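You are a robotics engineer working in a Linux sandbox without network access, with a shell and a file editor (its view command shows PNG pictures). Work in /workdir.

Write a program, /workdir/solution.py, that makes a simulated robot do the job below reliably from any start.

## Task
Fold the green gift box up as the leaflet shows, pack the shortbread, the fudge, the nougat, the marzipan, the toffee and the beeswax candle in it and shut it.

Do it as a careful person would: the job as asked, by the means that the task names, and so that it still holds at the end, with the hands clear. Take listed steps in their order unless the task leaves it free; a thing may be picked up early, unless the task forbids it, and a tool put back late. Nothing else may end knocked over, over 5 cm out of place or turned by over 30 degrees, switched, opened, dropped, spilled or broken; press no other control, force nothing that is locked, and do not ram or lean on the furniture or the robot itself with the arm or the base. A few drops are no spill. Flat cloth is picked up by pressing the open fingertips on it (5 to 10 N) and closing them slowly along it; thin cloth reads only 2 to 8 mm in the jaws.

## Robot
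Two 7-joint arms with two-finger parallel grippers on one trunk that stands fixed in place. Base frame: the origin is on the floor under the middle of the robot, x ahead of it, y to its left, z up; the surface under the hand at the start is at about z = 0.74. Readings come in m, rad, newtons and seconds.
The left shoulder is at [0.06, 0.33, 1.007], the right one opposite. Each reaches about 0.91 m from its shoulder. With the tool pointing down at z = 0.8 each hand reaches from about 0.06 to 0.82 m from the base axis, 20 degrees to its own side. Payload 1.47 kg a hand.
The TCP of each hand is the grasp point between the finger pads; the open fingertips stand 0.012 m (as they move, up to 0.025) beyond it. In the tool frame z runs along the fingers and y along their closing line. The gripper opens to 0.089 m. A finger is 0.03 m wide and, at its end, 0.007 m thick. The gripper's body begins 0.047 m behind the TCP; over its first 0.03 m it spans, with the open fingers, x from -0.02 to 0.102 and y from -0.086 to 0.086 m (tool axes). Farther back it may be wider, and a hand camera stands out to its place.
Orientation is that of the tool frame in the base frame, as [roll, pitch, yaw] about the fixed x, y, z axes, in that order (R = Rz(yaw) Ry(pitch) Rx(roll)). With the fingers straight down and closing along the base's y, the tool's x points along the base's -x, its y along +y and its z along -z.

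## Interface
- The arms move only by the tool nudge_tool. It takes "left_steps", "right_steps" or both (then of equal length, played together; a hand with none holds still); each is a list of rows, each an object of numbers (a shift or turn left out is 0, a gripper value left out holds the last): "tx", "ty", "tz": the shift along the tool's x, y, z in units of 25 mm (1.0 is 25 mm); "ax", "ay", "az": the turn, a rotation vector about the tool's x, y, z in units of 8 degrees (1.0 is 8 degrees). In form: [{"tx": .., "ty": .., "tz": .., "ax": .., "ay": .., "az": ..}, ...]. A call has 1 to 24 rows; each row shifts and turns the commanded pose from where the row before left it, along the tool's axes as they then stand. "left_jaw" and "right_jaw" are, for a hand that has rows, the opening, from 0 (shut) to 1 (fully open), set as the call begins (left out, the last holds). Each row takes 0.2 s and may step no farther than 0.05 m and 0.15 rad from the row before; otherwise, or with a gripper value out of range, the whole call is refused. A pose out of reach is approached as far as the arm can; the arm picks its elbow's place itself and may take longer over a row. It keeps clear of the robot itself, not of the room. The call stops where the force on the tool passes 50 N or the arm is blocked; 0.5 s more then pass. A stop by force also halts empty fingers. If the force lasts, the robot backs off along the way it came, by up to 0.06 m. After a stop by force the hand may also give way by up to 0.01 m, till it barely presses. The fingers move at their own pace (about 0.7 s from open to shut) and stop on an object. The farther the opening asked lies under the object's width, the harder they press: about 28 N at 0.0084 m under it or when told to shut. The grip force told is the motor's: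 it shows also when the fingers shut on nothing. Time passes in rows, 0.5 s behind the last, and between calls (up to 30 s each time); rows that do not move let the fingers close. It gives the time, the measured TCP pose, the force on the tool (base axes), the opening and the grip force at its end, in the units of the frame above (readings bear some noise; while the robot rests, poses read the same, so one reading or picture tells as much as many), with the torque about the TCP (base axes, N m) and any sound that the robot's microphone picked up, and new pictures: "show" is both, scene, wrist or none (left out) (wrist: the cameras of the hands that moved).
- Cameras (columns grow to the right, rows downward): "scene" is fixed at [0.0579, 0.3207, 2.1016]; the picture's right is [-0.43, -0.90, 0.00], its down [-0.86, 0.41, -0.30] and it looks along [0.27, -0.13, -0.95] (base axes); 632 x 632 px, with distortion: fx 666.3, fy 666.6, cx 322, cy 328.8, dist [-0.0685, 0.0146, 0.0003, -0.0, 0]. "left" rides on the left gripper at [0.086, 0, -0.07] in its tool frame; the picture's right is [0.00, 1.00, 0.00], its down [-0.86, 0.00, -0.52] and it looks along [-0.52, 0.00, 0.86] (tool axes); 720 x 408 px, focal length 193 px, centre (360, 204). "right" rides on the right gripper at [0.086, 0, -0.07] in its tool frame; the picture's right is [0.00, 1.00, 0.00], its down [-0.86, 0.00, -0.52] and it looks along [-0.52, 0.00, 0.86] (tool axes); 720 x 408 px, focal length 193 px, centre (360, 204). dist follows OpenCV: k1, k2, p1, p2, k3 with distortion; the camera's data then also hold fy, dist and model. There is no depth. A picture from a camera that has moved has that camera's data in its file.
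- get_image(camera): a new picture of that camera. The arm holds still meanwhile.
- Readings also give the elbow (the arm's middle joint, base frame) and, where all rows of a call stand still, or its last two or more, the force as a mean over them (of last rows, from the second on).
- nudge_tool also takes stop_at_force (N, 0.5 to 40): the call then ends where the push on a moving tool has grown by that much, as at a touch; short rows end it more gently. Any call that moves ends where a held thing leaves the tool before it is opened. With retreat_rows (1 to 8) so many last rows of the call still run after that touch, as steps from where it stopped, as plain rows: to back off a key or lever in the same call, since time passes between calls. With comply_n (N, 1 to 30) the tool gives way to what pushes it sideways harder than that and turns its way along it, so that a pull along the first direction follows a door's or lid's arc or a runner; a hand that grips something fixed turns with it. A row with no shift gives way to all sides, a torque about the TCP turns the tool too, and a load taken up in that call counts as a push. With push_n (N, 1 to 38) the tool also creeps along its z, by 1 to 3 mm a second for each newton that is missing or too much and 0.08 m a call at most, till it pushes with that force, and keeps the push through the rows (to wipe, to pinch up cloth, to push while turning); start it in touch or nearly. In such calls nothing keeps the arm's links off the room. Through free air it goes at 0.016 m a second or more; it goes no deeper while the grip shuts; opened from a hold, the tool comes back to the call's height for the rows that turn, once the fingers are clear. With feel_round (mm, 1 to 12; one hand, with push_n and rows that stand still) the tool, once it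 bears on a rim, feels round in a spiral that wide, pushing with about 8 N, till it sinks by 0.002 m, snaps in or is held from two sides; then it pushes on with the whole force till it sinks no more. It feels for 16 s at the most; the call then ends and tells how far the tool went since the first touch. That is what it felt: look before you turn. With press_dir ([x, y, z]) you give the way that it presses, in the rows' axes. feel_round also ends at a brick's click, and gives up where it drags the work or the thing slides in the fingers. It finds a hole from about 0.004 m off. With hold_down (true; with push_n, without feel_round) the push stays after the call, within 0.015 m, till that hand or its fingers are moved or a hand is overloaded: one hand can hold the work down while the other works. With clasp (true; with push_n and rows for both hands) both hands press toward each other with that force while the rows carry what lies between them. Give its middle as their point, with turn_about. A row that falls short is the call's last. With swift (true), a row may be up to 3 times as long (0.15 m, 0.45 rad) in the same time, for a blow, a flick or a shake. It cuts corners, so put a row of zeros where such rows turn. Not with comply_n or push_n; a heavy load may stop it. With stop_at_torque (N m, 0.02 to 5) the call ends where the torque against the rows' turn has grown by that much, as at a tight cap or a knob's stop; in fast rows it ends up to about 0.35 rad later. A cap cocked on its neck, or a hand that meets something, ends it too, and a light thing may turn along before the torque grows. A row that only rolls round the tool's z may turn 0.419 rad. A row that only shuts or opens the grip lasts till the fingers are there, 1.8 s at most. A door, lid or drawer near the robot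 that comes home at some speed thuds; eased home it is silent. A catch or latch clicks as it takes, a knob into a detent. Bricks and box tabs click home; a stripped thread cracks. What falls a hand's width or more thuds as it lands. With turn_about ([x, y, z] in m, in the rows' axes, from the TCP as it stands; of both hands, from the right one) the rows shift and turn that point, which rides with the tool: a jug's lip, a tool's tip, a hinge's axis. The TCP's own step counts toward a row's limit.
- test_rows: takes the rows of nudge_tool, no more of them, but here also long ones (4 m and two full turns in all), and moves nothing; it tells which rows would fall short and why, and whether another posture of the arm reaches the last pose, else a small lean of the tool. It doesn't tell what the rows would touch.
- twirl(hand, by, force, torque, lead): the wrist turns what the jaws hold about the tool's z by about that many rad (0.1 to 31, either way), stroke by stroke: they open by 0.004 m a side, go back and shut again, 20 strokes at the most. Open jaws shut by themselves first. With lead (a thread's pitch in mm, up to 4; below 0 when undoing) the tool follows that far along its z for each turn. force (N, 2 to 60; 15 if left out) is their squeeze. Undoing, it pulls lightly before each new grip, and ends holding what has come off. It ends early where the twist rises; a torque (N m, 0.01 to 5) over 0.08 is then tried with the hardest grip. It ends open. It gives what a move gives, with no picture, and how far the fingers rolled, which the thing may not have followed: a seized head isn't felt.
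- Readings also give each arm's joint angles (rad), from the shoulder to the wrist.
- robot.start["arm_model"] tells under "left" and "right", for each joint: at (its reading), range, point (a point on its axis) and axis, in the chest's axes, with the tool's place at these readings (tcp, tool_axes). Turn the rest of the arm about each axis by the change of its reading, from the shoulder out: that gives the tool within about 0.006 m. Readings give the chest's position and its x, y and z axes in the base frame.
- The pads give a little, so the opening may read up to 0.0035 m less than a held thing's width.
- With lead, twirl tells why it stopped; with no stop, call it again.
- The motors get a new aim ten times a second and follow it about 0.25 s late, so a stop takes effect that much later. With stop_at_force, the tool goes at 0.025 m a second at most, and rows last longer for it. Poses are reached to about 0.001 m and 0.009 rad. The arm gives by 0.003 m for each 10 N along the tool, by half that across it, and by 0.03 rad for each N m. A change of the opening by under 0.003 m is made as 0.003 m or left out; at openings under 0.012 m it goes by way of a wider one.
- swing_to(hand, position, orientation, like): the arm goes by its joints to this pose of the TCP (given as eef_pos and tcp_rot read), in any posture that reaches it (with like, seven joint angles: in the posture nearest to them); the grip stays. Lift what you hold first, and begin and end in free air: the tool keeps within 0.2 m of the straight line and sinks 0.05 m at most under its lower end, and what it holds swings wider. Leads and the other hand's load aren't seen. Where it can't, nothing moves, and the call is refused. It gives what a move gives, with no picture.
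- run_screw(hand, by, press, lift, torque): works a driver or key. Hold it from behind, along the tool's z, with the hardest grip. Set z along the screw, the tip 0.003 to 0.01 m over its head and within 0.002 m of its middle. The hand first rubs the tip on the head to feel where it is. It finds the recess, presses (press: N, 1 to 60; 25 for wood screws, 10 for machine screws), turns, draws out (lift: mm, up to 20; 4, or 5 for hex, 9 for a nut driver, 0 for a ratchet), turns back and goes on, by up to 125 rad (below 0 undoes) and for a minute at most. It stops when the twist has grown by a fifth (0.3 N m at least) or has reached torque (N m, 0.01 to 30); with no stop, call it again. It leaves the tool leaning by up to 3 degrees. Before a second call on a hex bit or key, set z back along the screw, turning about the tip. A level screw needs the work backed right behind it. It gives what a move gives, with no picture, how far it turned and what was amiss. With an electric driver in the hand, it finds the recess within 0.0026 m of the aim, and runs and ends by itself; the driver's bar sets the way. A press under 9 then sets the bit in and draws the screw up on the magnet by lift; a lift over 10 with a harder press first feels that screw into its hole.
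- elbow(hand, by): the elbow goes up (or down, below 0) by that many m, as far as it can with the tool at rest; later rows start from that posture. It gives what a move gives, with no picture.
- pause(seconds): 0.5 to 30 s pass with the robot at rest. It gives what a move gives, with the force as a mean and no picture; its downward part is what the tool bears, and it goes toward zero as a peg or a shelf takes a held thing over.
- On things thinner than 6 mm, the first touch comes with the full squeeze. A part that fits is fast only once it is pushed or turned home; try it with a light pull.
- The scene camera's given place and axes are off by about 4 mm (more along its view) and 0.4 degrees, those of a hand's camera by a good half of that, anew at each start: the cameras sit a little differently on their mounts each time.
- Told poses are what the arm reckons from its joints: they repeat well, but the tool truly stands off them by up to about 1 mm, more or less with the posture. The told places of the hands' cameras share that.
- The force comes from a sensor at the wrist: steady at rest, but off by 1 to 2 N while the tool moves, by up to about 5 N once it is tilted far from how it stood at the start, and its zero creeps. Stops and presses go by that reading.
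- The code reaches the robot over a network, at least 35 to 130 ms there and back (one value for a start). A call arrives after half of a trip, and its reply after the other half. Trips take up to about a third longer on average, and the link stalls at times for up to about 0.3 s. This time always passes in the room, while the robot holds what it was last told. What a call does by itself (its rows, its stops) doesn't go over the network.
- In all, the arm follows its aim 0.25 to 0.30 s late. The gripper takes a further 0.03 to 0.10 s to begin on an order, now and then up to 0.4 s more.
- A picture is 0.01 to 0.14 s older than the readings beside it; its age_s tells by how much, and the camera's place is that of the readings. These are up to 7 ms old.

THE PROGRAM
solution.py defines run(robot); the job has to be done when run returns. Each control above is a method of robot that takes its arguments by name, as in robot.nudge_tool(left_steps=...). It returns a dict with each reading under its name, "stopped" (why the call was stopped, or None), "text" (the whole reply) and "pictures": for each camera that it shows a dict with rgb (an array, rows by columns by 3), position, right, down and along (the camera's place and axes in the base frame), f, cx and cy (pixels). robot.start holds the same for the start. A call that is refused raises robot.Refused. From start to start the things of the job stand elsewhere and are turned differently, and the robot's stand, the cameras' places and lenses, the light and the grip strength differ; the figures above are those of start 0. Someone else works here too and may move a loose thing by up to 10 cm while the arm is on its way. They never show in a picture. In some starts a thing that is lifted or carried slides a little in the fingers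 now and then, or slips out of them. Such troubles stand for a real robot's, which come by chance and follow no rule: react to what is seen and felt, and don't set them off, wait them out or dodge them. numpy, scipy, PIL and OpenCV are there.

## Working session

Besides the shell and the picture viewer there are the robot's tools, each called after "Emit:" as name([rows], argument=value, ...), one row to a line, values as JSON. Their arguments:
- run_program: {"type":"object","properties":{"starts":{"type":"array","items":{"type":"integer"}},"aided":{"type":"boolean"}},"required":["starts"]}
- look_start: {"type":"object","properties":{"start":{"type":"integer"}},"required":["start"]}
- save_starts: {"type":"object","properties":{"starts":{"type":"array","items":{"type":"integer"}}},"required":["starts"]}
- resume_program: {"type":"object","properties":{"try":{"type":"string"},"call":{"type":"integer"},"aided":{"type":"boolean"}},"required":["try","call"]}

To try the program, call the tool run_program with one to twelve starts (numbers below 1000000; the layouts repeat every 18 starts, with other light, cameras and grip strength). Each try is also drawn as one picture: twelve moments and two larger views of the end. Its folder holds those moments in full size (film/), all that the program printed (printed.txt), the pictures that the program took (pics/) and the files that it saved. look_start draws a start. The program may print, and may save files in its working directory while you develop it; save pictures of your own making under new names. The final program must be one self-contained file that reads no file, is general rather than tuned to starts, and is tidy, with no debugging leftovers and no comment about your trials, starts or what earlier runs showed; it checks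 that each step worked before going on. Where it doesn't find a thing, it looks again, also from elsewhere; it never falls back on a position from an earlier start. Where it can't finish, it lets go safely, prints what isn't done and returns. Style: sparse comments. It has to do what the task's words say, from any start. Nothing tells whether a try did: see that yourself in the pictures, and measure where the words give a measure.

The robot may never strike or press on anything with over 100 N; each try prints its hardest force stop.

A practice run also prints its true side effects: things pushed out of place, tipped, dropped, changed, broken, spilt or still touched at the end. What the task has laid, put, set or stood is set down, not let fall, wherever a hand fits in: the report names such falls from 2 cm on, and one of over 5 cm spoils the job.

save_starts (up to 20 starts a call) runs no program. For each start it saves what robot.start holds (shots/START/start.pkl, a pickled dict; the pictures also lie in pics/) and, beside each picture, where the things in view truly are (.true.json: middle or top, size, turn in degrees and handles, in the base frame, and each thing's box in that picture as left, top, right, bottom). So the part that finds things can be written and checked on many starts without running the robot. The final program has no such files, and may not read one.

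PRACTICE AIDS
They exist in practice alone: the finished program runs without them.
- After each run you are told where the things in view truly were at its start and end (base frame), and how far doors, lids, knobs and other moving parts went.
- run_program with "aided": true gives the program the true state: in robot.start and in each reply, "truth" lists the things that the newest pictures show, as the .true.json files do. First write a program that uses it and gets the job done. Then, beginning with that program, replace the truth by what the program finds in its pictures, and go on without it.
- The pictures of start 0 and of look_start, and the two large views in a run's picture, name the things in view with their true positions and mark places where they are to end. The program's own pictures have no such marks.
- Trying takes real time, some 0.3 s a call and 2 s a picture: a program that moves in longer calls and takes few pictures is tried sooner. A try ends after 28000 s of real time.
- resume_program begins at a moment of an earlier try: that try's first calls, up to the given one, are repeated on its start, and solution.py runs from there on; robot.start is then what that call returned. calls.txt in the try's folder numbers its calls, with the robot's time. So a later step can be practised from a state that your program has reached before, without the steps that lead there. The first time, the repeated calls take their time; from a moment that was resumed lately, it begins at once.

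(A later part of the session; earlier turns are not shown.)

Emit:
run_program(starts=[0,4,5,9,11,14,19,21,25,26,30,31], aided=true)

```text
start 0: the program ran to its end; ended at 830 s after 505 calls; force stops 0; side effects: none; picture: runs/040_start0/film.png
truly, at the start (base frame, m): green gift box middle [0.46, 0.267, 0.741], turned -1.0 degrees; shortbread middle [0.56, 0.055, 0.75], turned 16.0 degrees; green gift box inside top [0.46, 0.269, 0.743], turned -1.0 degrees; fudge middle [0.412, -0.015, 0.75], turned -56.0 degrees; nougat middle [0.354, 0.07, 0.75], turned 158.0 degrees; marzipan middle [0.368, -0.113, 0.749], turned 147.0 degrees; toffee middle [0.466, -0.151, 0.749], turned -55.0 degrees; beeswax candle middle [0.502, -0.041, 0.75], turned 131.0 degrees; orange flat plug middle [0.543, -0.219, 0.745], turned -84.0 degrees; orange charging lead middle [0.447, -0.252, 0.742]; orange round plug middle [0.548, -0.265, 0.746], turned -84.0 degrees; green gift box inner wall middle [0.457, 0.112, 0.741], turned to -0.0 degrees (shut 90.0, open 0.0); green gift box left side middle [0.34, 0.27, 0.741], turned to -0.0 degrees (shut 90.0, open 0.0); red flat plug middle [0.554, -0.318, 0.745], turned -84.0 degrees; green gift box wall top middle [0.457, 0.139, 0.741], turned to -0.0 degrees (shut 90.0, open 0.0); green gift box left front ear middle [0.337, 0.167, 0.741], turned to -0.0 degrees (shut 90.0, open 0.0)
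truly, at the end (base frame, m): orange charging lead middle [0.447, -0.252, 0.742]; red charging lead middle [0.458, -0.352, 0.742]; orange flat plug middle [0.543, -0.219, 0.745], turned -84.0 degrees; orange round plug middle [0.548, -0.265, 0.746], turned -84.0 degrees; red flat plug middle [0.554, -0.318, 0.745], turned -84.0 degrees; red round plug middle [0.559, -0.364, 0.746], turned -84.0 degrees; yellow flat plug middle [0.564, -0.418, 0.745], turned -84.0 degrees; green gift box back wall middle [0.463, 0.221, 0.766], turned to 87.3 degrees (shut 90.0, open 0.0); green gift box right back ear middle [0.532, 0.235, 0.766], turned to 89.4 degrees (shut 90.0, open 0.0); gift box leaflet middle [0.714, 0.408, 0.873], turned -82.0 degrees; green gift box wall top middle [0.502, 0.075, 0.79], turned to 86.3 degrees (shut 90.0, open 0.0); green gift box front wall middle [0.503, 0.071, 0.766], turned to 89.4 degrees (shut 90.0, open 0.0); green gift box inner wall middle [0.501, 0.078, 0.766], turned to 92.8 degrees (shut 90.0, open 0.0); green gift box lid flap middle [0.5, 0.083, 0.771], turned to 87.5 degrees (shut 90.0, open 0.0); green gift box left side middle [0.389, 0.121, 0.766], turned to 89.1 degrees (shut 90.0, open 0.0); green gift box left lid wing middle [0.394, 0.126, 0.772], turned to 93.7 degrees (shut 90.0, open 0.0)
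truly, parts that move: green gift box inner wall turns from 90 (shut) to 0 (open) degrees: -0 at the start, -0 to 127.2 on the way, 92.8 at the end; green gift box left side turns from 90 (shut) to 0 (open) degrees: -0 at the start, -0 to 158.9 on the way, 89.1 at the end; green gift box wall top turns from 90 (shut) to 0 (open) degrees: -0 at the start, -0 to 87.2 on the way, 86.3 at the end; green gift box left front ear turns from 90 (shut) to 0 (open) degrees: -0 at the start, -72.1 to 155.2 on the way, 89.6 at the end; green gift box front wall turns from 90 (shut) to 0 (open) degrees: -0 at the start, -0 to 90.8 on the way, 89.4 at the end; green gift box left back ear turns from 90 (shut) to 0 (open) degrees: 0 at the start, -72 to 159.7 on the way, 89.4 at the end; green gift box back wall turns from 90 (shut) to 0 (open) degrees: -0 at the start, -0.5 to 90.5 on the way, 87.3 at the end; green gift box right back ear turns from 90 (shut) to 0 (open) degrees: 0 at the start, -70.4 to 161.8 on the way, 89.4 at the end

start 4: the program ran to its end; ended at 692 s after 419 calls; force stops 1, the hardest at 50 N; side effects: none; picture: runs/040_start4/film.png
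truly, at the start (base frame, m): green gift box middle [0.393, 0.248, 0.741], turned -6.0 degrees; shortbread middle [0.273, -0.192, 0.75], turned 72.0 degrees; green gift box inside top [0.394, 0.249, 0.743], turned -6.0 degrees; fudge middle [0.299, -0.007, 0.75], turned -24.0 degrees; nougat middle [0.394, -0.115, 0.75], turned 68.0 degrees; marzipan middle [0.299, -0.088, 0.749], turned -65.0 degrees; toffee middle [0.389, -0.196, 0.749], turned -166.0 degrees; beeswax candle middle [0.446, -0.025, 0.75], turned 1.0 degrees; green gift box front wall middle [0.384, 0.147, 0.741], turned to -0.0 degrees (shut 90.0, open 0.0); green gift box wall top middle [0.381, 0.12, 0.741], turned to -0.0 degrees (shut 90.0, open 0.0); green gift box right front ear middle [0.504, 0.134, 0.741], turned to -0.0 degrees (shut 90.0, open 0.0); brushroll leaflet middle [0.645, -0.111, 0.873], turned 87.0 degrees; green gift box inner wall middle [0.378, 0.093, 0.741], turned to -0.0 degrees (shut 90.0, open 0.0); green gift box right side middle [0.514, 0.236, 0.741], turned to 0.0 degrees (shut 90.0, open 0.0); orange flat plug middle [0.401, -0.261, 0.745], turned -93.0 degrees; green gift box left front ear middle [0.264, 0.157, 0.741], turned to -0.0 degrees (shut 90.0, open 0.0)
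truly, at the end (base frame, m): green gift box middle [0.403, 0.149, 0.741], turned 14.0 degrees; shortbread middle [0.344, 0.162, 0.753], turned 105.0 degrees; green gift box inside top [0.402, 0.15, 0.743], turned 14.0 degrees; fudge middle [0.394, 0.18, 0.753], turned 105.0 degrees; nougat middle [0.445, 0.19, 0.753], turned 104.0 degrees; marzipan middle [0.299, -0.088, 0.749], turned -65.0 degrees; toffee middle [0.389, -0.196, 0.749], turned -166.0 degrees; beeswax candle middle [0.446, -0.025, 0.75], turned 1.0 degrees; green gift box right back ear middle [0.452, 0.24, 0.766], turned to 84.4 degrees (shut 90.0, open 0.0); green gift box right side middle [0.497, 0.173, 0.766], turned to 89.2 degrees (shut 90.0, open 0.0); green gift box right lid wing middle [0.449, 0.332, 0.827], turned to 95.2 degrees (shut 90.0, open 0.0); green gift box back wall middle [0.379, 0.242, 0.756], turned to 35.5 degrees (shut 90.0, open 0.0); green gift box wall top middle [0.421, 0.077, 0.79], turned to 87.4 degrees (shut 90.0, open 0.0); green gift box lid middle [0.359, 0.317, 0.811], turned to -0.4 degrees (shut 90.0, open 0.0); green gift box inner wall middle [0.42, 0.081, 0.766], turned to 91.7 degrees (shut 90.0, open 0.0); green gift box front wall middle [0.422, 0.074, 0.766], turned to 89.4 degrees (shut 90.0, open 0.0)
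truly, parts that move: green gift box front wall turns from 90 (shut) to 0 (open) degrees: -0 at the start, -0 to 90.7 on the way, 89.4 at the end; green gift box wall top turns from 90 (shut) to 0 (open) degrees: -0 at the start, -0 to 90 on the way, 87.4 at the end; green gift box right front ear turns from 90 (shut) to 0 (open) degrees: -0 at the start, -69.3 to 157.7 on the way, 89.6 at the end; green gift box inner wall turns from 90 (shut) to 0 (open) degrees: -0 at the start, -0.5 to 130.1 on the way, 91.7 at the end; green gift box right side turns from 90 (shut) to 0 (open) degrees: 0 at the start, 0 to 158.1 on the way, 89.2 at the end; green gift box left front ear turns from 90 (shut) to 0 (open) degrees: -0 at the start, -70.8 to 159.3 on the way, 89.6 at the end; green gift box back wall turns from 90 (shut) to 0 (open) degrees: -0 at the start, -0.2 to 90 on the way, 35.5 at the end; green gift box right back ear turns from 90 (shut) to 0 (open) degrees: 0 at the start, -69.3 to 162.2 on the way, 84.4 at the end
Not done: packing the marzipan and all that follows (there is no free way for a hand).

start 5: the program ran to its end; ended at 813 s after 537 calls; force stops 2, the hardest at 50 N; side effects: none; picture: runs/040_start5/film.png
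truly, at the start (base frame, m): green gift box middle [0.581, 0.22, 0.741], turned 29.0 degrees; shortbread middle [0.499, -0.187, 0.75], turned -46.0 degrees; green gift box inside top [0.58, 0.222, 0.743], turned 29.0 degrees; fudge middle [0.567, -0.1, 0.75], turned 175.0 degrees; nougat middle [0.707, -0.118, 0.75], turned 145.0 degrees; marzipan middle [0.494, -0.011, 0.749], turned -10.0 degrees; toffee middle [0.571, -0.041, 0.749], turned -109.0 degrees; beeswax candle middle [0.708, 0.018, 0.75], turned -120.0 degrees; orange charging lead middle [0.523, -0.258, 0.742]; orange flat plug middle [0.623, -0.238, 0.745], turned -92.0 degrees; orange round plug middle [0.622, -0.284, 0.746], turned -92.0 degrees; green gift box left back ear middle [0.427, 0.25, 0.741], turned to 0.0 degrees (shut 90.0, open 0.0); red flat plug middle [0.62, -0.338, 0.745], turned -92.0 degrees; green gift box left side middle [0.476, 0.162, 0.741], turned to -0.0 degrees (shut 90.0, open 0.0); red charging lead middle [0.52, -0.358, 0.742]; green gift box back wall middle [0.533, 0.309, 0.741], turned to -0.0 degrees (shut 90.0, open 0.0)
truly, at the end (base frame, m): green gift box middle [0.548, 0.119, 0.741], turned 9.0 degrees; orange charging lead middle [0.523, -0.258, 0.742]; red charging lead middle [0.52, -0.358, 0.742]; orange round plug middle [0.622, -0.284, 0.746], turned -92.0 degrees; orange flat plug middle [0.623, -0.238, 0.745], turned -92.0 degrees; red flat plug middle [0.62, -0.338, 0.745], turned -92.0 degrees; red round plug middle [0.618, -0.384, 0.746], turned -92.0 degrees; yellow flat plug middle [0.616, -0.438, 0.745], turned -92.0 degrees; green gift box wall top middle [0.56, 0.046, 0.79], turned to 85.1 degrees (shut 90.0, open 0.0); green gift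 box front wall middle [0.56, 0.043, 0.766], turned to 89.4 degrees (shut 90.0, open 0.0); green gift box inner wall middle [0.559, 0.05, 0.766], turned to 94.0 degrees (shut 90.0, open 0.0); green gift box lid flap middle [0.558, 0.054, 0.771], turned to 87.4 degrees (shut 90.0, open 0.0); green gift box left side middle [0.452, 0.103, 0.766], turned to 89.1 degrees (shut 90.0, open 0.0); green gift box left lid wing middle [0.457, 0.108, 0.772], turned to 90.7 degrees (shut 90.0, open 0.0); green gift box back wall middle [0.535, 0.195, 0.766], turned to 87.3 degrees (shut 90.0, open 0.0); green gift box right front ear middle [0.626, 0.057, 0.766], turned to 89.6 degrees (shut 90.0, open 0.0)
truly, parts that move: green gift box left back ear turns from 90 (shut) to 0 (open) degrees: 0 at the start, -74.1 to 160.2 on the way, 89.4 at the end; green gift box left side turns from 90 (shut) to 0 (open) degrees: -0 at the start, -0 to 159.6 on the way, 89.1 at the end; green gift box back wall turns from 90 (shut) to 0 (open) degrees: -0 at the start, -0.1 to 90.5 on the way, 87.3 at the end; green gift box left lid wing turns from 90 (shut) to 0 (open) degrees: 0 at the start, -1.4 to 162.5 on the way, 90.7 at the end; green gift box lid turns from 90 (shut) to 0 (open) degrees: -0 at the start, -0.1 to 92.1 on the way, 92.1 at the end; green gift box lid flap turns from 90 (shut) to 0 (open) degrees: -0 at the start, -0 to 102 on the way, 87.4 at the end; green gift box right lid wing turns from 90 (shut) to 0 (open) degrees: 0 at the start, 0 to 169.2 on the way, 94.1 at the end; green gift box right back ear turns from 90 (shut) to 0 (open) degrees: 0 at the start, -55.4 to 162.3 on the way, 89.4 at the end

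start 9: the program ran to its end; ended at 847 s after 521 calls; force stops 0; side effects: none; picture: runs/040_start9/film.png
truly, at the start (base frame, m): green gift box middle [0.57, 0.235, 0.741], turned 6.0 degrees; shortbread middle [0.588, -0.188, 0.75], turned -5.0 degrees; green gift box inside top [0.57, 0.236, 0.743], turned 6.0 degrees; fudge middle [0.45, -0.014, 0.75], turned -43.0 degrees; nougat middle [0.521, -0.112, 0.75], turned 136.0 degrees; marzipan middle [0.621, -0.093, 0.749], turned 174.0 degrees; toffee middle [0.572, -0.027, 0.749], turned -64.0 degrees; beeswax candle middle [0.679, -0.169, 0.75], turned 61.0 degrees; orange charging lead middle [0.487, -0.314, 0.742]; green gift box left front ear middle [0.461, 0.121, 0.741], turned to -0.0 degrees (shut 90.0, open 0.0); green gift box left side middle [0.45, 0.223, 0.741], turned to -0.0 degrees (shut 90.0, open 0.0); orange flat plug middle [0.586, -0.292, 0.745], turned -91.0 degrees; orange round plug middle [0.586, -0.338, 0.746], turned -91.0 degrees; green gift box front wall middle [0.58, 0.134, 0.741], turned to -0.0 degrees (shut 90.0, open 0.0); green gift box wall top middle [0.583, 0.107, 0.741], turned to -0.0 degrees (shut 90.0, open 0.0); red charging lead middle [0.486, -0.414, 0.742]
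truly, at the end (base frame, m): orange charging lead middle [0.487, -0.314, 0.742]; red charging lead middle [0.486, -0.414, 0.742]; orange flat plug middle [0.586, -0.292, 0.745], turned -91.0 degrees; orange round plug middle [0.586, -0.338, 0.746], turned -91.0 degrees; red flat plug middle [0.585, -0.392, 0.745], turned -91.0 degrees; red round plug middle [0.585, -0.438, 0.746], turned -91.0 degrees; green gift box wall top middle [0.506, 0.054, 0.79], turned to 86.7 degrees (shut 90.0, open 0.0); green gift box front wall middle [0.506, 0.051, 0.766], turned to 89.4 degrees (shut 90.0, open 0.0); green gift box inner wall middle [0.506, 0.058, 0.766], turned to 92.5 degrees (shut 90.0, open 0.0); green gift box lid flap middle [0.505, 0.063, 0.771], turned to 87.3 degrees (shut 90.0, open 0.0); yellow flat plug middle [0.585, -0.492, 0.745], turned -91.0 degrees; green gift box back wall middle [0.487, 0.205, 0.766], turned to 87.3 degrees (shut 90.0, open 0.0); green gift box left side middle [0.401, 0.115, 0.766], turned to 89.1 degrees (shut 90.0, open 0.0); green gift box left lid wing middle [0.406, 0.12, 0.772], turned to 93.1 degrees (shut 90.0, open 0.0); green gift box right back ear middle [0.557, 0.209, 0.766], turned to 89.4 degrees (shut 90.0, open 0.0); green gift box right front ear middle [0.573, 0.063, 0.766], turned to 89.6 degrees (shut 90.0, open 0.0)
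truly, parts that move: green gift box left front ear turns from 90 (shut) to 0 (open) degrees: -0 at the start, -71.2 to 158.7 on the way, 89.6 at the end; green gift box left side turns from 90 (shut) to 0 (open) degrees: -0 at the start, -0 to 158.6 on the way, 89.1 at the end; green gift box front wall turns from 90 (shut) to 0 (open) degrees: -0 at the start, -0 to 90.7 on the way, 89.4 at the end; green gift box wall top turns from 90 (shut) to 0 (open) degrees: -0 at the start, -0 to 87.1 on the way, 86.7 at the end; green gift box inner wall turns from 90 (shut) to 0 (open) degrees: -0 at the start, -0.6 to 128.9 on the way, 92.5 at the end; green gift box left back ear turns from 90 (shut) to 0 (open) degrees: 0 at the start, -71.1 to 161.1 on the way, 89.4 at the end; green gift box back wall turns from 90 (shut) to 0 (open) degrees: -0 at the start, -0 to 90.5 on the way, 87.3 at the end; green gift box left lid wing turns from 90 (shut) to 0 (open) degrees: 0 at the start, -1.3 to 165.8 on the way, 93.1 at the end

start 11: the program ran to its end; ended at 967 s after 570 calls; force stops 0; side effects: none; picture: runs/040_start11/film.png
truly, at the start (base frame, m): green gift box middle [0.569, 0.21, 0.741], turned 34.0 degrees; shortbread middle [0.523, -0.231, 0.75], turned 151.0 degrees; green gift box inside top [0.568, 0.211, 0.743], turned 34.0 degrees; fudge middle [0.487, -0.125, 0.75], turned 158.0 degrees; nougat middle [0.412, -0.136, 0.75], turned 113.0 degrees; marzipan middle [0.487, -0.019, 0.749], turned -14.0 degrees; toffee middle [0.637, -0.226, 0.749], turned -133.0 degrees; beeswax candle middle [0.617, -0.061, 0.75], turned 61.0 degrees; green gift box left side middle [0.469, 0.143, 0.741], turned to -0.0 degrees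 (shut 90.0, open 0.0); orange flat plug middle [0.56, -0.316, 0.745], turned -95.0 degrees; green gift box left back ear middle [0.414, 0.227, 0.741], turned to 0.0 degrees (shut 90.0, open 0.0); orange charging lead middle [0.46, -0.331, 0.742]; green gift box back wall middle [0.514, 0.294, 0.741], turned to -0.0 degrees (shut 90.0, open 0.0); orange round plug middle [0.557, -0.362, 0.746], turned -95.0 degrees; green gift box left front ear middle [0.525, 0.058, 0.741], turned to -0.0 degrees (shut 90.0, open 0.0); green gift box front wall middle [0.625, 0.126, 0.741], turned to -0.0 degrees (shut 90.0, open 0.0)
truly, at the end (base frame, m): green gift box inside top [0.527, 0.111, 0.743], turned 6.0 degrees; orange charging lead middle [0.46, -0.331, 0.742]; red charging lead middle [0.452, -0.431, 0.742]; orange flat plug middle [0.56, -0.316, 0.745], turned -95.0 degrees; orange round plug middle [0.557, -0.362, 0.746], turned -95.0 degrees; red flat plug middle [0.552, -0.416, 0.745], turned -95.0 degrees; red round plug middle [0.549, -0.462, 0.746], turned -95.0 degrees; green gift box wall top middle [0.535, 0.036, 0.79], turned to 86.7 degrees (shut 90.0, open 0.0); green gift box front wall middle [0.535, 0.033, 0.766], turned to 89.4 degrees (shut 90.0, open 0.0); yellow flat plug middle [0.544, -0.516, 0.745], turned -95.0 degrees; green gift box inner wall middle [0.535, 0.04, 0.766], turned to 92.5 degrees (shut 90.0, open 0.0); green gift box lid flap middle [0.534, 0.044, 0.771], turned to 87.3 degrees (shut 90.0, open 0.0); green gift box left side middle [0.431, 0.099, 0.766], turned to 89.2 degrees (shut 90.0, open 0.0); green gift box left lid wing middle [0.436, 0.104, 0.772], turned to 91.5 degrees (shut 90.0, open 0.0); green gift box back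 wall middle [0.519, 0.186, 0.766], turned to 87.3 degrees (shut 90.0, open 0.0); green gift box right front ear middle [0.602, 0.043, 0.766], turned to 89.6 degrees (shut 90.0, open 0.0)
truly, parts that move: green gift box left side turns from 90 (shut) to 0 (open) degrees: -0 at the start, -0 to 159.4 on the way, 89.2 at the end; green gift box left back ear turns from 90 (shut) to 0 (open) degrees: 0 at the start, -73.6 to 159.6 on the way, 89.4 at the end; green gift box back wall turns from 90 (shut) to 0 (open) degrees: -0 at the start, -0 to 90.5 on the way, 87.3 at the end; green gift box left front ear turns from 90 (shut) to 0 (open) degrees: -0 at the start, -73.6 to 156.9 on the way, 89.6 at the end; green gift box front wall turns from 90 (shut) to 0 (open) degrees: -0 at the start, -0 to 90.6 on the way, 89.4 at the end; green gift box lid turns from 90 (shut) to 0 (open) degrees: -0 at the start, -0.1 to 92.2 on the way, 92.2 at the end; green gift box left lid wing turns from 90 (shut) to 0 (open) degrees: 0 at the start, -0.1 to 164.5 on the way, 91.5 at the end; green gift box lid flap turns from 90 (shut) to 0 (open) degrees: -0 at the start, -0 to 102.7 on the way, 87.3 at the end

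start 14: the program ran to its end; ended at 745 s after 482 calls; force stops 0; side effects: none; picture: runs/040_start14/film.png
truly, at the start (base frame, m): green gift box middle [0.477, 0.208, 0.741], turned -7.0 degrees; shortbread middle [0.353, -0.007, 0.75], turned -55.0 degrees; green gift box inside top [0.477, 0.21, 0.743], turned -7.0 degrees; fudge middle [0.455, -0.045, 0.75], turned -44.0 degrees; nougat middle [0.361, -0.09, 0.75], turned -2.0 degrees; marzipan middle [0.393, -0.211, 0.749], turned 175.0 degrees; toffee middle [0.495, -0.186, 0.749], turned -158.0 degrees; beeswax candle middle [0.574, -0.012, 0.75], turned -28.0 degrees; green gift box back wall middle [0.49, 0.308, 0.741], turned to -0.0 degrees (shut 90.0, open 0.0); orange flat plug middle [0.492, -0.277, 0.745], turned -91.0 degrees; orange charging lead middle [0.392, -0.298, 0.742]; orange round plug middle [0.491, -0.323, 0.746], turned -91.0 degrees; green gift box left side middle [0.357, 0.223, 0.741], turned to -0.0 degrees (shut 90.0, open 0.0); green gift box left back ear middle [0.37, 0.323, 0.741], turned to 0.0 degrees (shut 90.0, open 0.0); green gift box right side middle [0.597, 0.193, 0.741], turned to 0.0 degrees (shut 90.0, open 0.0); green gift box front wall middle [0.464, 0.108, 0.741], turned to -0.0 degrees (shut 90.0, open 0.0)
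truly, at the end (base frame, m): orange charging lead middle [0.392, -0.298, 0.742]; orange flat plug middle [0.492, -0.277, 0.745], turned -91.0 degrees; orange round plug middle [0.491, -0.323, 0.746], turned -91.0 degrees; red charging lead middle [0.391, -0.398, 0.742]; red flat plug middle [0.49, -0.377, 0.745], turned -91.0 degrees; red round plug middle [0.489, -0.423, 0.746], turned -91.0 degrees; yellow flat plug middle [0.488, -0.477, 0.745], turned -91.0 degrees; green gift box wall top middle [0.475, 0.034, 0.79], turned to 86.2 degrees (shut 90.0, open 0.0); green gift box front wall middle [0.475, 0.031, 0.766], turned to 89.4 degrees (shut 90.0, open 0.0); green gift box inner wall middle [0.475, 0.038, 0.766], turned to 92.9 degrees (shut 90.0, open 0.0); green gift box lid flap middle [0.474, 0.042, 0.771], turned to 87.3 degrees (shut 90.0, open 0.0); green gift box right front ear middle [0.542, 0.039, 0.766], turned to 89.6 degrees (shut 90.0, open 0.0); green gift box left side middle [0.373, 0.101, 0.766], turned to 89.2 degrees (shut 90.0, open 0.0); green gift box left lid wing middle [0.379, 0.105, 0.772], turned to 93.1 degrees (shut 90.0, open 0.0); green gift box left back ear middle [0.395, 0.176, 0.766], turned to 89.4 degrees (shut 90.0, open 0.0); green gift box back wall middle [0.464, 0.185, 0.766], turned to 87.3 degrees (shut 90.0, open 0.0)
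truly, parts that move: green gift box back wall turns from 90 (shut) to 0 (open) degrees: -0 at the start, -0.1 to 90.5 on the way, 87.3 at the end; green gift box left side turns from 90 (shut) to 0 (open) degrees: -0 at the start, -0 to 158.7 on the way, 89.2 at the end; green gift box left back ear turns from 90 (shut) to 0 (open) degrees: 0 at the start, -71.3 to 161.6 on the way, 89.4 at the end; green gift box right side turns from 90 (shut) to 0 (open) degrees: 0 at the start, 0 to 157.8 on the way, 89.1 at the end; green gift box front wall turns from 90 (shut) to 0 (open) degrees: -0 at the start, -0 to 91 on the way, 89.4 at the end; green gift box lid turns from 90 (shut) to 0 (open) degrees: 0 at the start, -0.1 to 92.3 on the way, 92.2 at the end; green gift box left lid wing turns from 90 (shut) to 0 (open) degrees: 0 at the start, 0 to 167.7 on the way, 93.1 at the end; green gift box lid flap turns from 90 (shut) to 0 (open) degrees: -0 at the start, -0 to 103.3 on the way, 87.3 at the end

start 19: the program ran to its end; ended at 734 s after 468 calls; force stops 0; side effects: none; picture: runs/040_start19/film.png
truly, at the start (base frame, m): green gift box middle [0.505, 0.124, 0.741], turned -3.0 degrees; shortbread middle [0.5, -0.26, 0.75], turned -166.0 degrees; green gift box inside top [0.506, 0.126, 0.743], turned -3.0 degrees; fudge middle [0.384, -0.073, 0.75], turned 151.0 degrees; nougat middle [0.407, -0.262, 0.75], turned 117.0 degrees; marzipan middle [0.466, -0.13, 0.749], turned 106.0 degrees; toffee middle [0.534, -0.118, 0.749], turned 14.0 degrees; beeswax candle middle [0.572, -0.193, 0.75], turned 70.0 degrees; orange flat plug middle [0.535, -0.357, 0.745], turned -86.0 degrees; orange round plug middle [0.538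, -0.403, 0.746], turned -86.0 degrees; orange charging lead middle [0.437, -0.386, 0.742]; green gift box left side middle [0.385, 0.132, 0.741], turned to 0.0 degrees (shut 90.0, open 0.0); green gift box left back ear middle [0.391, 0.232, 0.741], turned to 0.0 degrees (shut 90.0, open 0.0); red flat plug middle [0.541, -0.457, 0.745], turned -86.0 degrees; green gift box back wall middle [0.512, 0.225, 0.741], turned to -0.0 degrees (shut 90.0, open 0.0); green gift box left front ear middle [0.379, 0.029, 0.741], turned to -0.0 degrees (shut 90.0, open 0.0)
truly, at the end (base frame, m): green gift box middle [0.455, 0.061, 0.741], turned 6.0 degrees; orange charging lead middle [0.437, -0.386, 0.742]; orange flat plug middle [0.535, -0.357, 0.745], turned -86.0 degrees; green gift box wall top middle [0.462, -0.012, 0.79], turned to 86.5 degrees (shut 90.0, open 0.0); orange round plug middle [0.538, -0.403, 0.746], turned -86.0 degrees; green gift box front wall middle [0.463, -0.016, 0.766], turned to 89.4 degrees (shut 90.0, open 0.0); green gift box inner wall middle [0.462, -0.009, 0.766], turned to 92.7 degrees (shut 90.0, open 0.0); green gift box lid flap middle [0.461, -0.004, 0.771], turned to 87.4 degrees (shut 90.0, open 0.0); red charging lead middle [0.444, -0.486, 0.742]; red flat plug middle [0.541, -0.457, 0.745], turned -86.0 degrees; green gift box right front ear middle [0.53, -0.006, 0.766], turned to 89.6 degrees (shut 90.0, open 0.0); green gift box left side middle [0.359, 0.051, 0.766], turned to 89.1 degrees (shut 90.0, open 0.0); green gift box left lid wing middle [0.364, 0.056, 0.772], turned to 92.0 degrees (shut 90.0, open 0.0); green gift box lid middle [0.454, 0.068, 0.79], turned to 92.1 degrees (shut 90.0, open 0.0); red round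 plug middle [0.544, -0.502, 0.746], turned -86.0 degrees; green gift box right lid wing middle [0.545, 0.073, 0.772], turned to 93.7 degrees (shut 90.0, open 0.0)
truly, parts that move: green gift box left side turns from 90 (shut) to 0 (open) degrees: 0 at the start, 0 to 158.8 on the way, 89.1 at the end; green gift box left back ear turns from 90 (shut) to 0 (open) degrees: 0 at the start, -71.8 to 160 on the way, 89.4 at the end; green gift box back wall turns from 90 (shut) to 0 (open) degrees: -0 at the start, -0.1 to 90.5 on the way, 87.3 at the end; green gift box left front ear turns from 90 (shut) to 0 (open) degrees: -0 at the start, -71.8 to 161.2 on the way, 89.6 at the end; green gift box left lid wing turns from 90 (shut) to 0 (open) degrees: 0 at the start, 0 to 165 on the way, 92 at the end; green gift box lid turns from 90 (shut) to 0 (open) degrees: 0 at the start, -0.1 to 92.2 on the way, 92.1 at the end; green gift box lid flap turns from 90 (shut) to 0 (open) degrees: 0 at the start, 0 to 104.2 on the way, 87.4 at the end; green gift box right lid wing turns from 90 (shut) to 0 (open) degrees: 0 at the start, 0 to 168.6 on the way, 93.7 at the end

start 21: the program ran to its end; ended at 379 s after 256 calls; force stops 1, the hardest at 68 N; side effects: none; picture: runs/040_start21/film.png
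truly, at the start (base frame, m): green gift box middle [0.421, 0.12, 0.741], turned 6.0 degrees; shortbread middle [0.309, -0.157, 0.75], turned 174.0 degrees; green gift box inside top [0.421, 0.122, 0.743], turned 6.0 degrees; fudge middle [0.313, -0.075, 0.75], turned -84.0 degrees; nougat middle [0.259, -0.07, 0.75], turned -96.0 degrees; marzipan middle [0.376, -0.163, 0.749], turned 100.0 degrees; toffee middle [0.414, -0.238, 0.749], turned -97.0 degrees; beeswax candle middle [0.287, -0.229, 0.75], turned 101.0 degrees; green gift box right side middle [0.541, 0.132, 0.741], turned to 0.0 degrees (shut 90.0, open 0.0); orange flat plug middle [0.403, -0.343, 0.745], turned -95.0 degrees; green gift box right front ear middle [0.551, 0.031, 0.741], turned to -0.0 degrees (shut 90.0, open 0.0); orange round plug middle [0.4, -0.389, 0.746], turned -95.0 degrees; green gift box front wall middle [0.431, 0.02, 0.741], turned to -0.0 degrees (shut 90.0, open 0.0); red flat plug middle [0.395, -0.443, 0.745], turned -95.0 degrees; green gift box wall top middle [0.434, -0.007, 0.741], turned to -0.0 degrees (shut 90.0, open 0.0); green gift box right back ear middle [0.531, 0.232, 0.741], turned to 0.0 degrees (shut 90.0, open 0.0)
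truly, at the end (base frame, m): green gift box middle [0.443, 0.083, 0.741], turned 8.0 degrees; shortbread middle [0.309, -0.157, 0.75], turned 174.0 degrees; green gift box inside top [0.443, 0.085, 0.743], turned 8.0 degrees; fudge middle [0.313, -0.075, 0.75], turned -84.0 degrees; nougat middle [0.259, -0.07, 0.75], turned -96.0 degrees; marzipan middle [0.376, -0.163, 0.749], turned 100.0 degrees; toffee middle [0.414, -0.238, 0.749], turned -97.0 degrees; beeswax candle middle [0.287, -0.229, 0.75], turned 101.0 degrees; green gift box back wall middle [0.429, 0.183, 0.743], turned to 4.1 degrees (shut 90.0, open 0.0); green gift box right back ear middle [0.502, 0.168, 0.766], turned to 83.1 degrees (shut 90.0, open 0.0); green gift box left back ear middle [0.363, 0.151, 0.766], turned to 78.8 degrees (shut 90.0, open 0.0); green gift box lid middle [0.416, 0.277, 0.75], turned to -0.2 degrees (shut 90.0, open 0.0); green gift box inner wall middle [0.455, -0.002, 0.793], turned to 59.5 degrees (shut 90.0, open 0.0); green gift box left side middle [0.347, 0.07, 0.766], turned to 89.7 degrees (shut 90.0, open 0.0); green gift box right side middle [0.539, 0.096, 0.766], turned to 88.7 degrees (shut 90.0, open 0.0); green gift box right lid wing middle [0.525, 0.295, 0.75], turned to 0.1 degrees (shut 90.0, open 0.0)
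truly, parts that move: green gift box right side turns from 90 (shut) to 0 (open) degrees: 0 at the start, 0 to 158.6 on the way, 88.7 at the end; green gift box right front ear turns from 90 (shut) to 0 (open) degrees: -0 at the start, -71 to 158.3 on the way, 87.6 at the end; green gift box front wall turns from 90 (shut) to 0 (open) degrees: -0 at the start, -0 to 90.7 on the way, 48.1 at the end; green gift box wall top turns from 90 (shut) to 0 (open) degrees: -0 at the start, -0 to 87.2 on the way, 49.2 at the end; green gift box right back ear turns from 90 (shut) to 0 (open) degrees: 0 at the start, -70.9 to 161.8 on the way, 83.1 at the end; green gift box right lid wing turns from 90 (shut) to 0 (open) degrees: 0 at the start, 0 to 0.1 on the way, 0.1 at the end; green gift box lid turns from 90 (shut) to 0 (open) degrees: 0 at the start, -0.2 to 0.2 on the way, -0.2 at the end; green gift box lid flap turns from 90 (shut) to 0 (open) degrees: 0 at the start, 0 to 0 on the way, 0 at the end
Not done: creasing the back wall and all that follows (the arms would meet).

start 25: the program ran to its end; ended at 917 s after 532 calls; force stops 0; side effects: none; picture: runs/040_start25/film.png
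truly, at the start (base frame, m): green gift box middle [0.354, 0.166, 0.741], turned -2.0 degrees; shortbread middle [0.314, -0.097, 0.75], turned -147.0 degrees; green gift box inside top [0.354, 0.167, 0.743], turned -2.0 degrees; fudge middle [0.464, -0.114, 0.75], turned -67.0 degrees; nougat middle [0.28, -0.19, 0.75], turned -99.0 degrees; marzipan middle [0.386, -0.088, 0.749], turned 73.0 degrees; toffee middle [0.544, -0.119, 0.749], turned 79.0 degrees; beeswax candle middle [0.385, -0.18, 0.75], turned -57.0 degrees; orange flat plug middle [0.457, -0.288, 0.745], turned -86.0 degrees; orange round plug middle [0.46, -0.334, 0.746], turned -86.0 degrees; green gift box right side middle [0.474, 0.162, 0.741], turned to 0.0 degrees (shut 90.0, open 0.0); red flat plug middle [0.463, -0.387, 0.745], turned -86.0 degrees; orange charging lead middle [0.359, -0.317, 0.742]; green gift box right back ear middle [0.477, 0.262, 0.741], turned to 0.0 degrees (shut 90.0, open 0.0); green gift box back wall middle [0.356, 0.266, 0.741], turned to -0.0 degrees (shut 90.0, open 0.0); green gift box right front ear middle [0.471, 0.06, 0.741], turned to -0.0 degrees (shut 90.0, open 0.0)
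truly, at the end (base frame, m): orange charging lead middle [0.359, -0.317, 0.742]; orange flat plug middle [0.457, -0.288, 0.745], turned -86.0 degrees; orange round plug middle [0.46, -0.334, 0.746], turned -86.0 degrees; red charging lead middle [0.366, -0.417, 0.742]; red flat plug middle [0.463, -0.387, 0.745], turned -86.0 degrees; red round plug middle [0.466, -0.433, 0.746], turned -86.0 degrees; green gift box wall top middle [0.423, -0.006, 0.79], turned to 87.4 degrees (shut 90.0, open 0.0); green gift box front wall middle [0.424, -0.01, 0.766], turned to 89.4 degrees (shut 90.0, open 0.0); green gift box inner wall middle [0.423, -0.002, 0.766], turned to 91.8 degrees (shut 90.0, open 0.0); green gift box lid flap middle [0.422, 0.002, 0.771], turned to 87.3 degrees (shut 90.0, open 0.0); yellow flat plug middle [0.469, -0.487, 0.745], turned -86.0 degrees; green gift box right front ear middle [0.49, 0.003, 0.766], turned to 89.6 degrees (shut 90.0, open 0.0); green gift box left side middle [0.317, 0.053, 0.766], turned to 89.1 degrees (shut 90.0, open 0.0); green gift box left lid wing middle [0.322, 0.058, 0.772], turned to 93.9 degrees (shut 90.0, open 0.0); green gift box lid middle [0.412, 0.074, 0.79], turned to 92.2 degrees (shut 90.0, open 0.0); gift box leaflet middle [0.667, 0.339, 0.873], turned -88.0 degrees
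truly, parts that move: green gift box right side turns from 90 (shut) to 0 (open) degrees: 0 at the start, 0 to 158.6 on the way, 89.1 at the end; green gift box right back ear turns from 90 (shut) to 0 (open) degrees: 0 at the start, -70.8 to 161.5 on the way, 89.4 at the end; green gift box back wall turns from 90 (shut) to 0 (open) degrees: -0 at the start, -0.2 to 90.5 on the way, 87.3 at the end; green gift box right front ear turns from 90 (shut) to 0 (open) degrees: -0 at the start, -70.8 to 152.7 on the way, 89.6 at the end; green gift box right lid wing turns from 90 (shut) to 0 (open) degrees: 0 at the start, 0 to 166.5 on the way, 94 at the end; green gift box lid turns from 90 (shut) to 0 (open) degrees: 0 at the start, -0.1 to 92.2 on the way, 92.2 at the end; green gift box left lid wing turns from 90 (shut) to 0 (open) degrees: 0 at the start, 0 to 167.2 on the way, 93.9 at the end; green gift box left back ear turns from 90 (shut) to 0 (open) degrees: 0 at the start, -74.1 to 159.6 on the way, 89.4 at the end

start 26: the program ran to its end; ended at 816 s after 514 calls; force stops 2, the hardest at 63 N; side effects: none; picture: runs/040_start26/film.png
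truly, at the start (base frame, m): green gift box middle [0.426, 0.052, 0.741], turned 3.0 degrees; shortbread middle [0.489, -0.342, 0.75], turned 96.0 degrees; green gift box inside top [0.426, 0.054, 0.743], turned 3.0 degrees; fudge middle [0.3, -0.162, 0.75], turned -94.0 degrees; nougat middle [0.543, -0.184, 0.75], turned 91.0 degrees; marzipan middle [0.46, -0.255, 0.749], turned -175.0 degrees; toffee middle [0.328, -0.364, 0.749], turned 43.0 degrees; beeswax candle middle [0.39, -0.208, 0.75], turned 15.0 degrees; green gift box front wall middle [0.432, -0.049, 0.741], turned to -0.0 degrees (shut 90.0, open 0.0); green gift box wall top middle [0.433, -0.076, 0.741], turned to -0.0 degrees (shut 90.0, open 0.0); green gift box right front ear middle [0.552, -0.044, 0.741], turned to -0.0 degrees (shut 90.0, open 0.0); green gift box inner wall middle [0.435, -0.103, 0.741], turned to 0.0 degrees (shut 90.0, open 0.0); green gift box right side middle [0.547, 0.059, 0.741], turned to 0.0 degrees (shut 90.0, open 0.0); green gift box left front ear middle [0.311, -0.057, 0.741], turned to -0.0 degrees (shut 90.0, open 0.0); green gift box left side middle [0.306, 0.045, 0.741], turned to -0.0 degrees (shut 90.0, open 0.0); green gift box back wall middle [0.42, 0.152, 0.741], turned to -0.0 degrees (shut 90.0, open 0.0)
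truly, at the end (base frame, m): green gift box wall top middle [0.459, -0.039, 0.79], turned to 86.2 degrees (shut 90.0, open 0.0); green gift box front wall middle [0.46, -0.042, 0.766], turned to 89.5 degrees (shut 90.0, open 0.0); orange charging lead middle [0.365, -0.46, 0.742]; green gift box inner wall middle [0.459, -0.036, 0.766], turned to 94.3 degrees (shut 90.0, open 0.0); green gift box lid flap middle [0.459, -0.031, 0.771], turned to 86.0 degrees (shut 90.0, open 0.0); orange flat plug middle [0.465, -0.444, 0.745], turned -94.0 degrees; green gift box right front ear middle [0.527, -0.033, 0.766], turned to 89.6 degrees (shut 90.0, open 0.0); orange round plug middle [0.462, -0.49, 0.746], turned -94.0 degrees; green gift box left side middle [0.357, 0.027, 0.766], turned to 89.1 degrees (shut 90.0, open 0.0); green gift box left lid wing middle [0.363, 0.031, 0.772], turned to 93.5 degrees (shut 90.0, open 0.0); green gift box lid middle [0.453, 0.042, 0.79], turned to 92.2 degrees (shut 90.0, open 0.0); red flat plug middle [0.458, -0.544, 0.745], turned -94.0 degrees; red charging lead middle [0.358, -0.56, 0.742]; brushroll leaflet middle [0.712, -0.299, 0.873], turned 86.0 degrees; green gift box right lid wing middle [0.544, 0.046, 0.772], turned to 93.7 degrees (shut 90.0, open 0.0); green gift box right side middle [0.55, 0.042, 0.766], turned to 89.1 degrees (shut 90.0, open 0.0)
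truly, parts that move: green gift box front wall turns from 90 (shut) to 0 (open) degrees: -0 at the start, -0 to 91 on the way, 89.5 at the end; green gift box wall top turns from 90 (shut) to 0 (open) degrees: -0 at the start, -0 to 86.4 on the way, 86.2 at the end; green gift box right front ear turns from 90 (shut) to 0 (open) degrees: -0 at the start, -69.7 to 157.2 on the way, 89.6 at the end; green gift box inner wall turns from 90 (shut) to 0 (open) degrees: 0 at the start, -0.3 to 132.4 on the way, 94.3 at the end; green gift box right side turns from 90 (shut) to 0 (open) degrees: 0 at the start, 0 to 158.2 on the way, 89.1 at the end; green gift box left front ear turns from 90 (shut) to 0 (open) degrees: -0 at the start, -74.4 to 158.8 on the way, 89.6 at the end; green gift box left side turns from 90 (shut) to 0 (open) degrees: -0 at the start, -0 to 159.7 on the way, 89.1 at the end; green gift box back wall turns from 90 (shut) to 0 (open) degrees: -0 at the start, -0 to 90.5 on the way, 87.3 at the end

start 30: the program ran to its end; ended at 755 s after 483 calls; force stops 0; side effects: none; picture: runs/040_start30/film.png
truly, at the start (base frame, m): green gift box middle [0.497, 0.208, 0.741], turned -12.0 degrees; shortbread middle [0.459, -0.217, 0.75], turned -113.0 degrees; green gift box inside top [0.498, 0.209, 0.743], turned -12.0 degrees; fudge middle [0.636, -0.121, 0.75], turned -25.0 degrees; nougat middle [0.522, -0.073, 0.75], turned 42.0 degrees; marzipan middle [0.622, -0.041, 0.749], turned 75.0 degrees; toffee middle [0.447, -0.083, 0.749], turned -173.0 degrees; beeswax candle middle [0.578, -0.196, 0.75], turned 88.0 degrees; green gift box front wall middle [0.477, 0.109, 0.741], turned to -0.0 degrees (shut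 90.0, open 0.0); green gift box wall top middle [0.471, 0.082, 0.741], turned to -0.0 degrees (shut 90.0, open 0.0); green gift box left front ear middle [0.358, 0.132, 0.741], turned to -0.0 degrees (shut 90.0, open 0.0); green gift box inner wall middle [0.466, 0.056, 0.741], turned to -0.0 degrees (shut 90.0, open 0.0); green gift box left side middle [0.379, 0.232, 0.741], turned to -0.0 degrees (shut 90.0, open 0.0); orange charging lead middle [0.499, -0.336, 0.742]; green gift box right front ear middle [0.594, 0.083, 0.741], turned to -0.0 degrees (shut 90.0, open 0.0); orange flat plug middle [0.595, -0.304, 0.745], turned -85.0 degrees
truly, at the end (base frame, m): green gift box middle [0.477, 0.069, 0.741], turned 7.0 degrees; orange charging lead middle [0.499, -0.336, 0.742]; red charging lead middle [0.508, -0.436, 0.742]; orange flat plug middle [0.595, -0.304, 0.745], turned -85.0 degrees; green gift box wall top middle [0.486, -0.004, 0.79], turned to 85.8 degrees (shut 90.0, open 0.0); green gift box front wall middle [0.486, -0.007, 0.766], turned to 89.4 degrees (shut 90.0, open 0.0); orange round plug middle [0.6, -0.35, 0.746], turned -85.0 degrees; green gift box inner wall middle [0.485, 0.0, 0.766], turned to 93.4 degrees (shut 90.0, open 0.0); green gift box lid flap middle [0.485, 0.004, 0.771], turned to 87.3 degrees (shut 90.0, open 0.0); red flat plug middle [0.604, -0.404, 0.745], turned -85.0 degrees; green gift box left side middle [0.381, 0.058, 0.766], turned to 89.1 degrees (shut 90.0, open 0.0); green gift box left lid wing middle [0.387, 0.063, 0.772], turned to 94.8 degrees (shut 90.0, open 0.0); green gift box right front ear middle [0.553, 0.004, 0.766], turned to 89.6 degrees (shut 90.0, open 0.0); red round plug middle [0.609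, -0.449, 0.746], turned -85.0 degrees; green gift box lid middle [0.476, 0.076, 0.79], turned to 92.1 degrees (shut 90.0, open 0.0); yellow flat plug middle [0.614, -0.503, 0.745], turned -85.0 degrees
truly, parts that move: green gift box front wall turns from 90 (shut) to 0 (open) degrees: -0 at the start, -0 to 90.8 on the way, 89.4 at the end; green gift box wall top turns from 90 (shut) to 0 (open) degrees: -0 at the start, -0 to 87 on the way, 85.8 at the end; green gift box left front ear turns from 90 (shut) to 0 (open) degrees: -0 at the start, -71.5 to 159.7 on the way, 89.6 at the end; green gift box inner wall turns from 90 (shut) to 0 (open) degrees: -0 at the start, -0 to 129.3 on the way, 93.4 at the end; green gift box left side turns from 90 (shut) to 0 (open) degrees: -0 at the start, -0 to 158.8 on the way, 89.1 at the end; green gift box right front ear turns from 90 (shut) to 0 (open) degrees: -0 at the start, -63.3 to 157.8 on the way, 89.6 at the end; green gift box right side turns from 90 (shut) to 0 (open) degrees: 0 at the start, 0 to 156.4 on the way, 89.1 at the end; green gift box back wall turns from 90 (shut) to 0 (open) degrees: -0 at the start, -0.2 to 90.5 on the way, 87.3 at the end

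start 31: the program ran to its end; ended at 759 s after 471 calls; force stops 0; side effects: none; picture: runs/040_start31/film.png
truly, at the start (base frame, m): green gift box middle [0.426, 0.218, 0.741], turned 33.0 degrees; shortbread middle [0.474, -0.091, 0.75], turned -49.0 degrees; green gift box inside top [0.425, 0.219, 0.743], turned 33.0 degrees; fudge middle [0.443, -0.168, 0.75], turned -14.0 degrees; nougat middle [0.389, -0.022, 0.75], turned -4.0 degrees; marzipan middle [0.366, -0.129, 0.749], turned -66.0 degrees; toffee middle [0.516, -0.004, 0.749], turned 85.0 degrees; beeswax candle middle [0.554, -0.141, 0.75], turned 58.0 degrees; green gift box back wall middle [0.372, 0.302, 0.741], turned to -0.0 degrees (shut 90.0, open 0.0); green gift box left side middle [0.325, 0.152, 0.741], turned to -0.0 degrees (shut 90.0, open 0.0); green gift box front wall middle [0.481, 0.133, 0.741], turned to -0.0 degrees (shut 90.0, open 0.0); green gift box left back ear middle [0.271, 0.237, 0.741], turned to 0.0 degrees (shut 90.0, open 0.0); orange flat plug middle [0.517, -0.28, 0.745], turned -85.0 degrees; green gift box right side middle [0.528, 0.283, 0.741], turned to 0.0 degrees (shut 90.0, open 0.0); green gift box wall top middle [0.496, 0.11, 0.741], turned to -0.0 degrees (shut 90.0, open 0.0); green gift box right back ear middle [0.473, 0.367, 0.741], turned to 0.0 degrees (shut 90.0, open 0.0)
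truly, at the end (base frame, m): green gift box middle [0.448, 0.11, 0.741], turned 12.0 degrees; green gift box inside top [0.447, 0.111, 0.743], turned 12.0 degrees; orange charging lead middle [0.42, -0.311, 0.742]; orange flat plug middle [0.517, -0.28, 0.745], turned -85.0 degrees; red charging lead middle [0.428, -0.411, 0.742]; orange round plug middle [0.521, -0.326, 0.746], turned -85.0 degrees; red flat plug middle [0.525, -0.38, 0.745], turned -85.0 degrees; red round plug middle [0.529, -0.425, 0.746], turned -85.0 degrees; green gift box wall top middle [0.463, 0.038, 0.79], turned to 86.8 degrees (shut 90.0, open 0.0); yellow flat plug middle [0.533, -0.479, 0.745], turned -85.0 degrees; green gift box front wall middle [0.463, 0.035, 0.766], turned to 89.4 degrees (shut 90.0, open 0.0); green gift box inner wall middle [0.462, 0.042, 0.766], turned to 92.3 degrees (shut 90.0, open 0.0); green gift box lid flap middle [0.461, 0.046, 0.771], turned to 87.3 degrees (shut 90.0, open 0.0); green gift box left side middle [0.353, 0.09, 0.766], turned to 89.2 degrees (shut 90.0, open 0.0); green gift box left lid wing middle [0.358, 0.095, 0.772], turned to 93.5 degrees (shut 90.0, open 0.0); green gift box right front ear middle [0.529, 0.052, 0.766], turned to 89.6 degrees (shut 90.0, open 0.0)
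truly, parts that move: green gift box back wall turns from 90 (shut) to 0 (open) degrees: -0 at the start, -0 to 90.5 on the way, 87.3 at the end; green gift box left side turns from 90 (shut) to 0 (open) degrees: -0 at the start, -0 to 159.7 on the way, 89.2 at the end; green gift box front wall turns from 90 (shut) to 0 (open) degrees: -0 at the start, -0 to 90.6 on the way, 89.4 at the end; green gift box left back ear turns from 90 (shut) to 0 (open) degrees: 0 at the start, -74.4 to 161.2 on the way, 89.4 at the end; green gift box right side turns from 90 (shut) to 0 (open) degrees: 0 at the start, 0 to 158.2 on the way, 89.1 at the end; green gift box wall top turns from 90 (shut) to 0 (open) degrees: -0 at the start, -0 to 87.6 on the way, 86.8 at the end; green gift box right back ear turns from 90 (shut) to 0 (open) degrees: 0 at the start, -69.6 to 162.5 on the way, 89.4 at the end; green gift box right lid wing turns from 90 (shut) to 0 (open) degrees: 0 at the start, 0 to 166.7 on the way, 93.6 at the end
```

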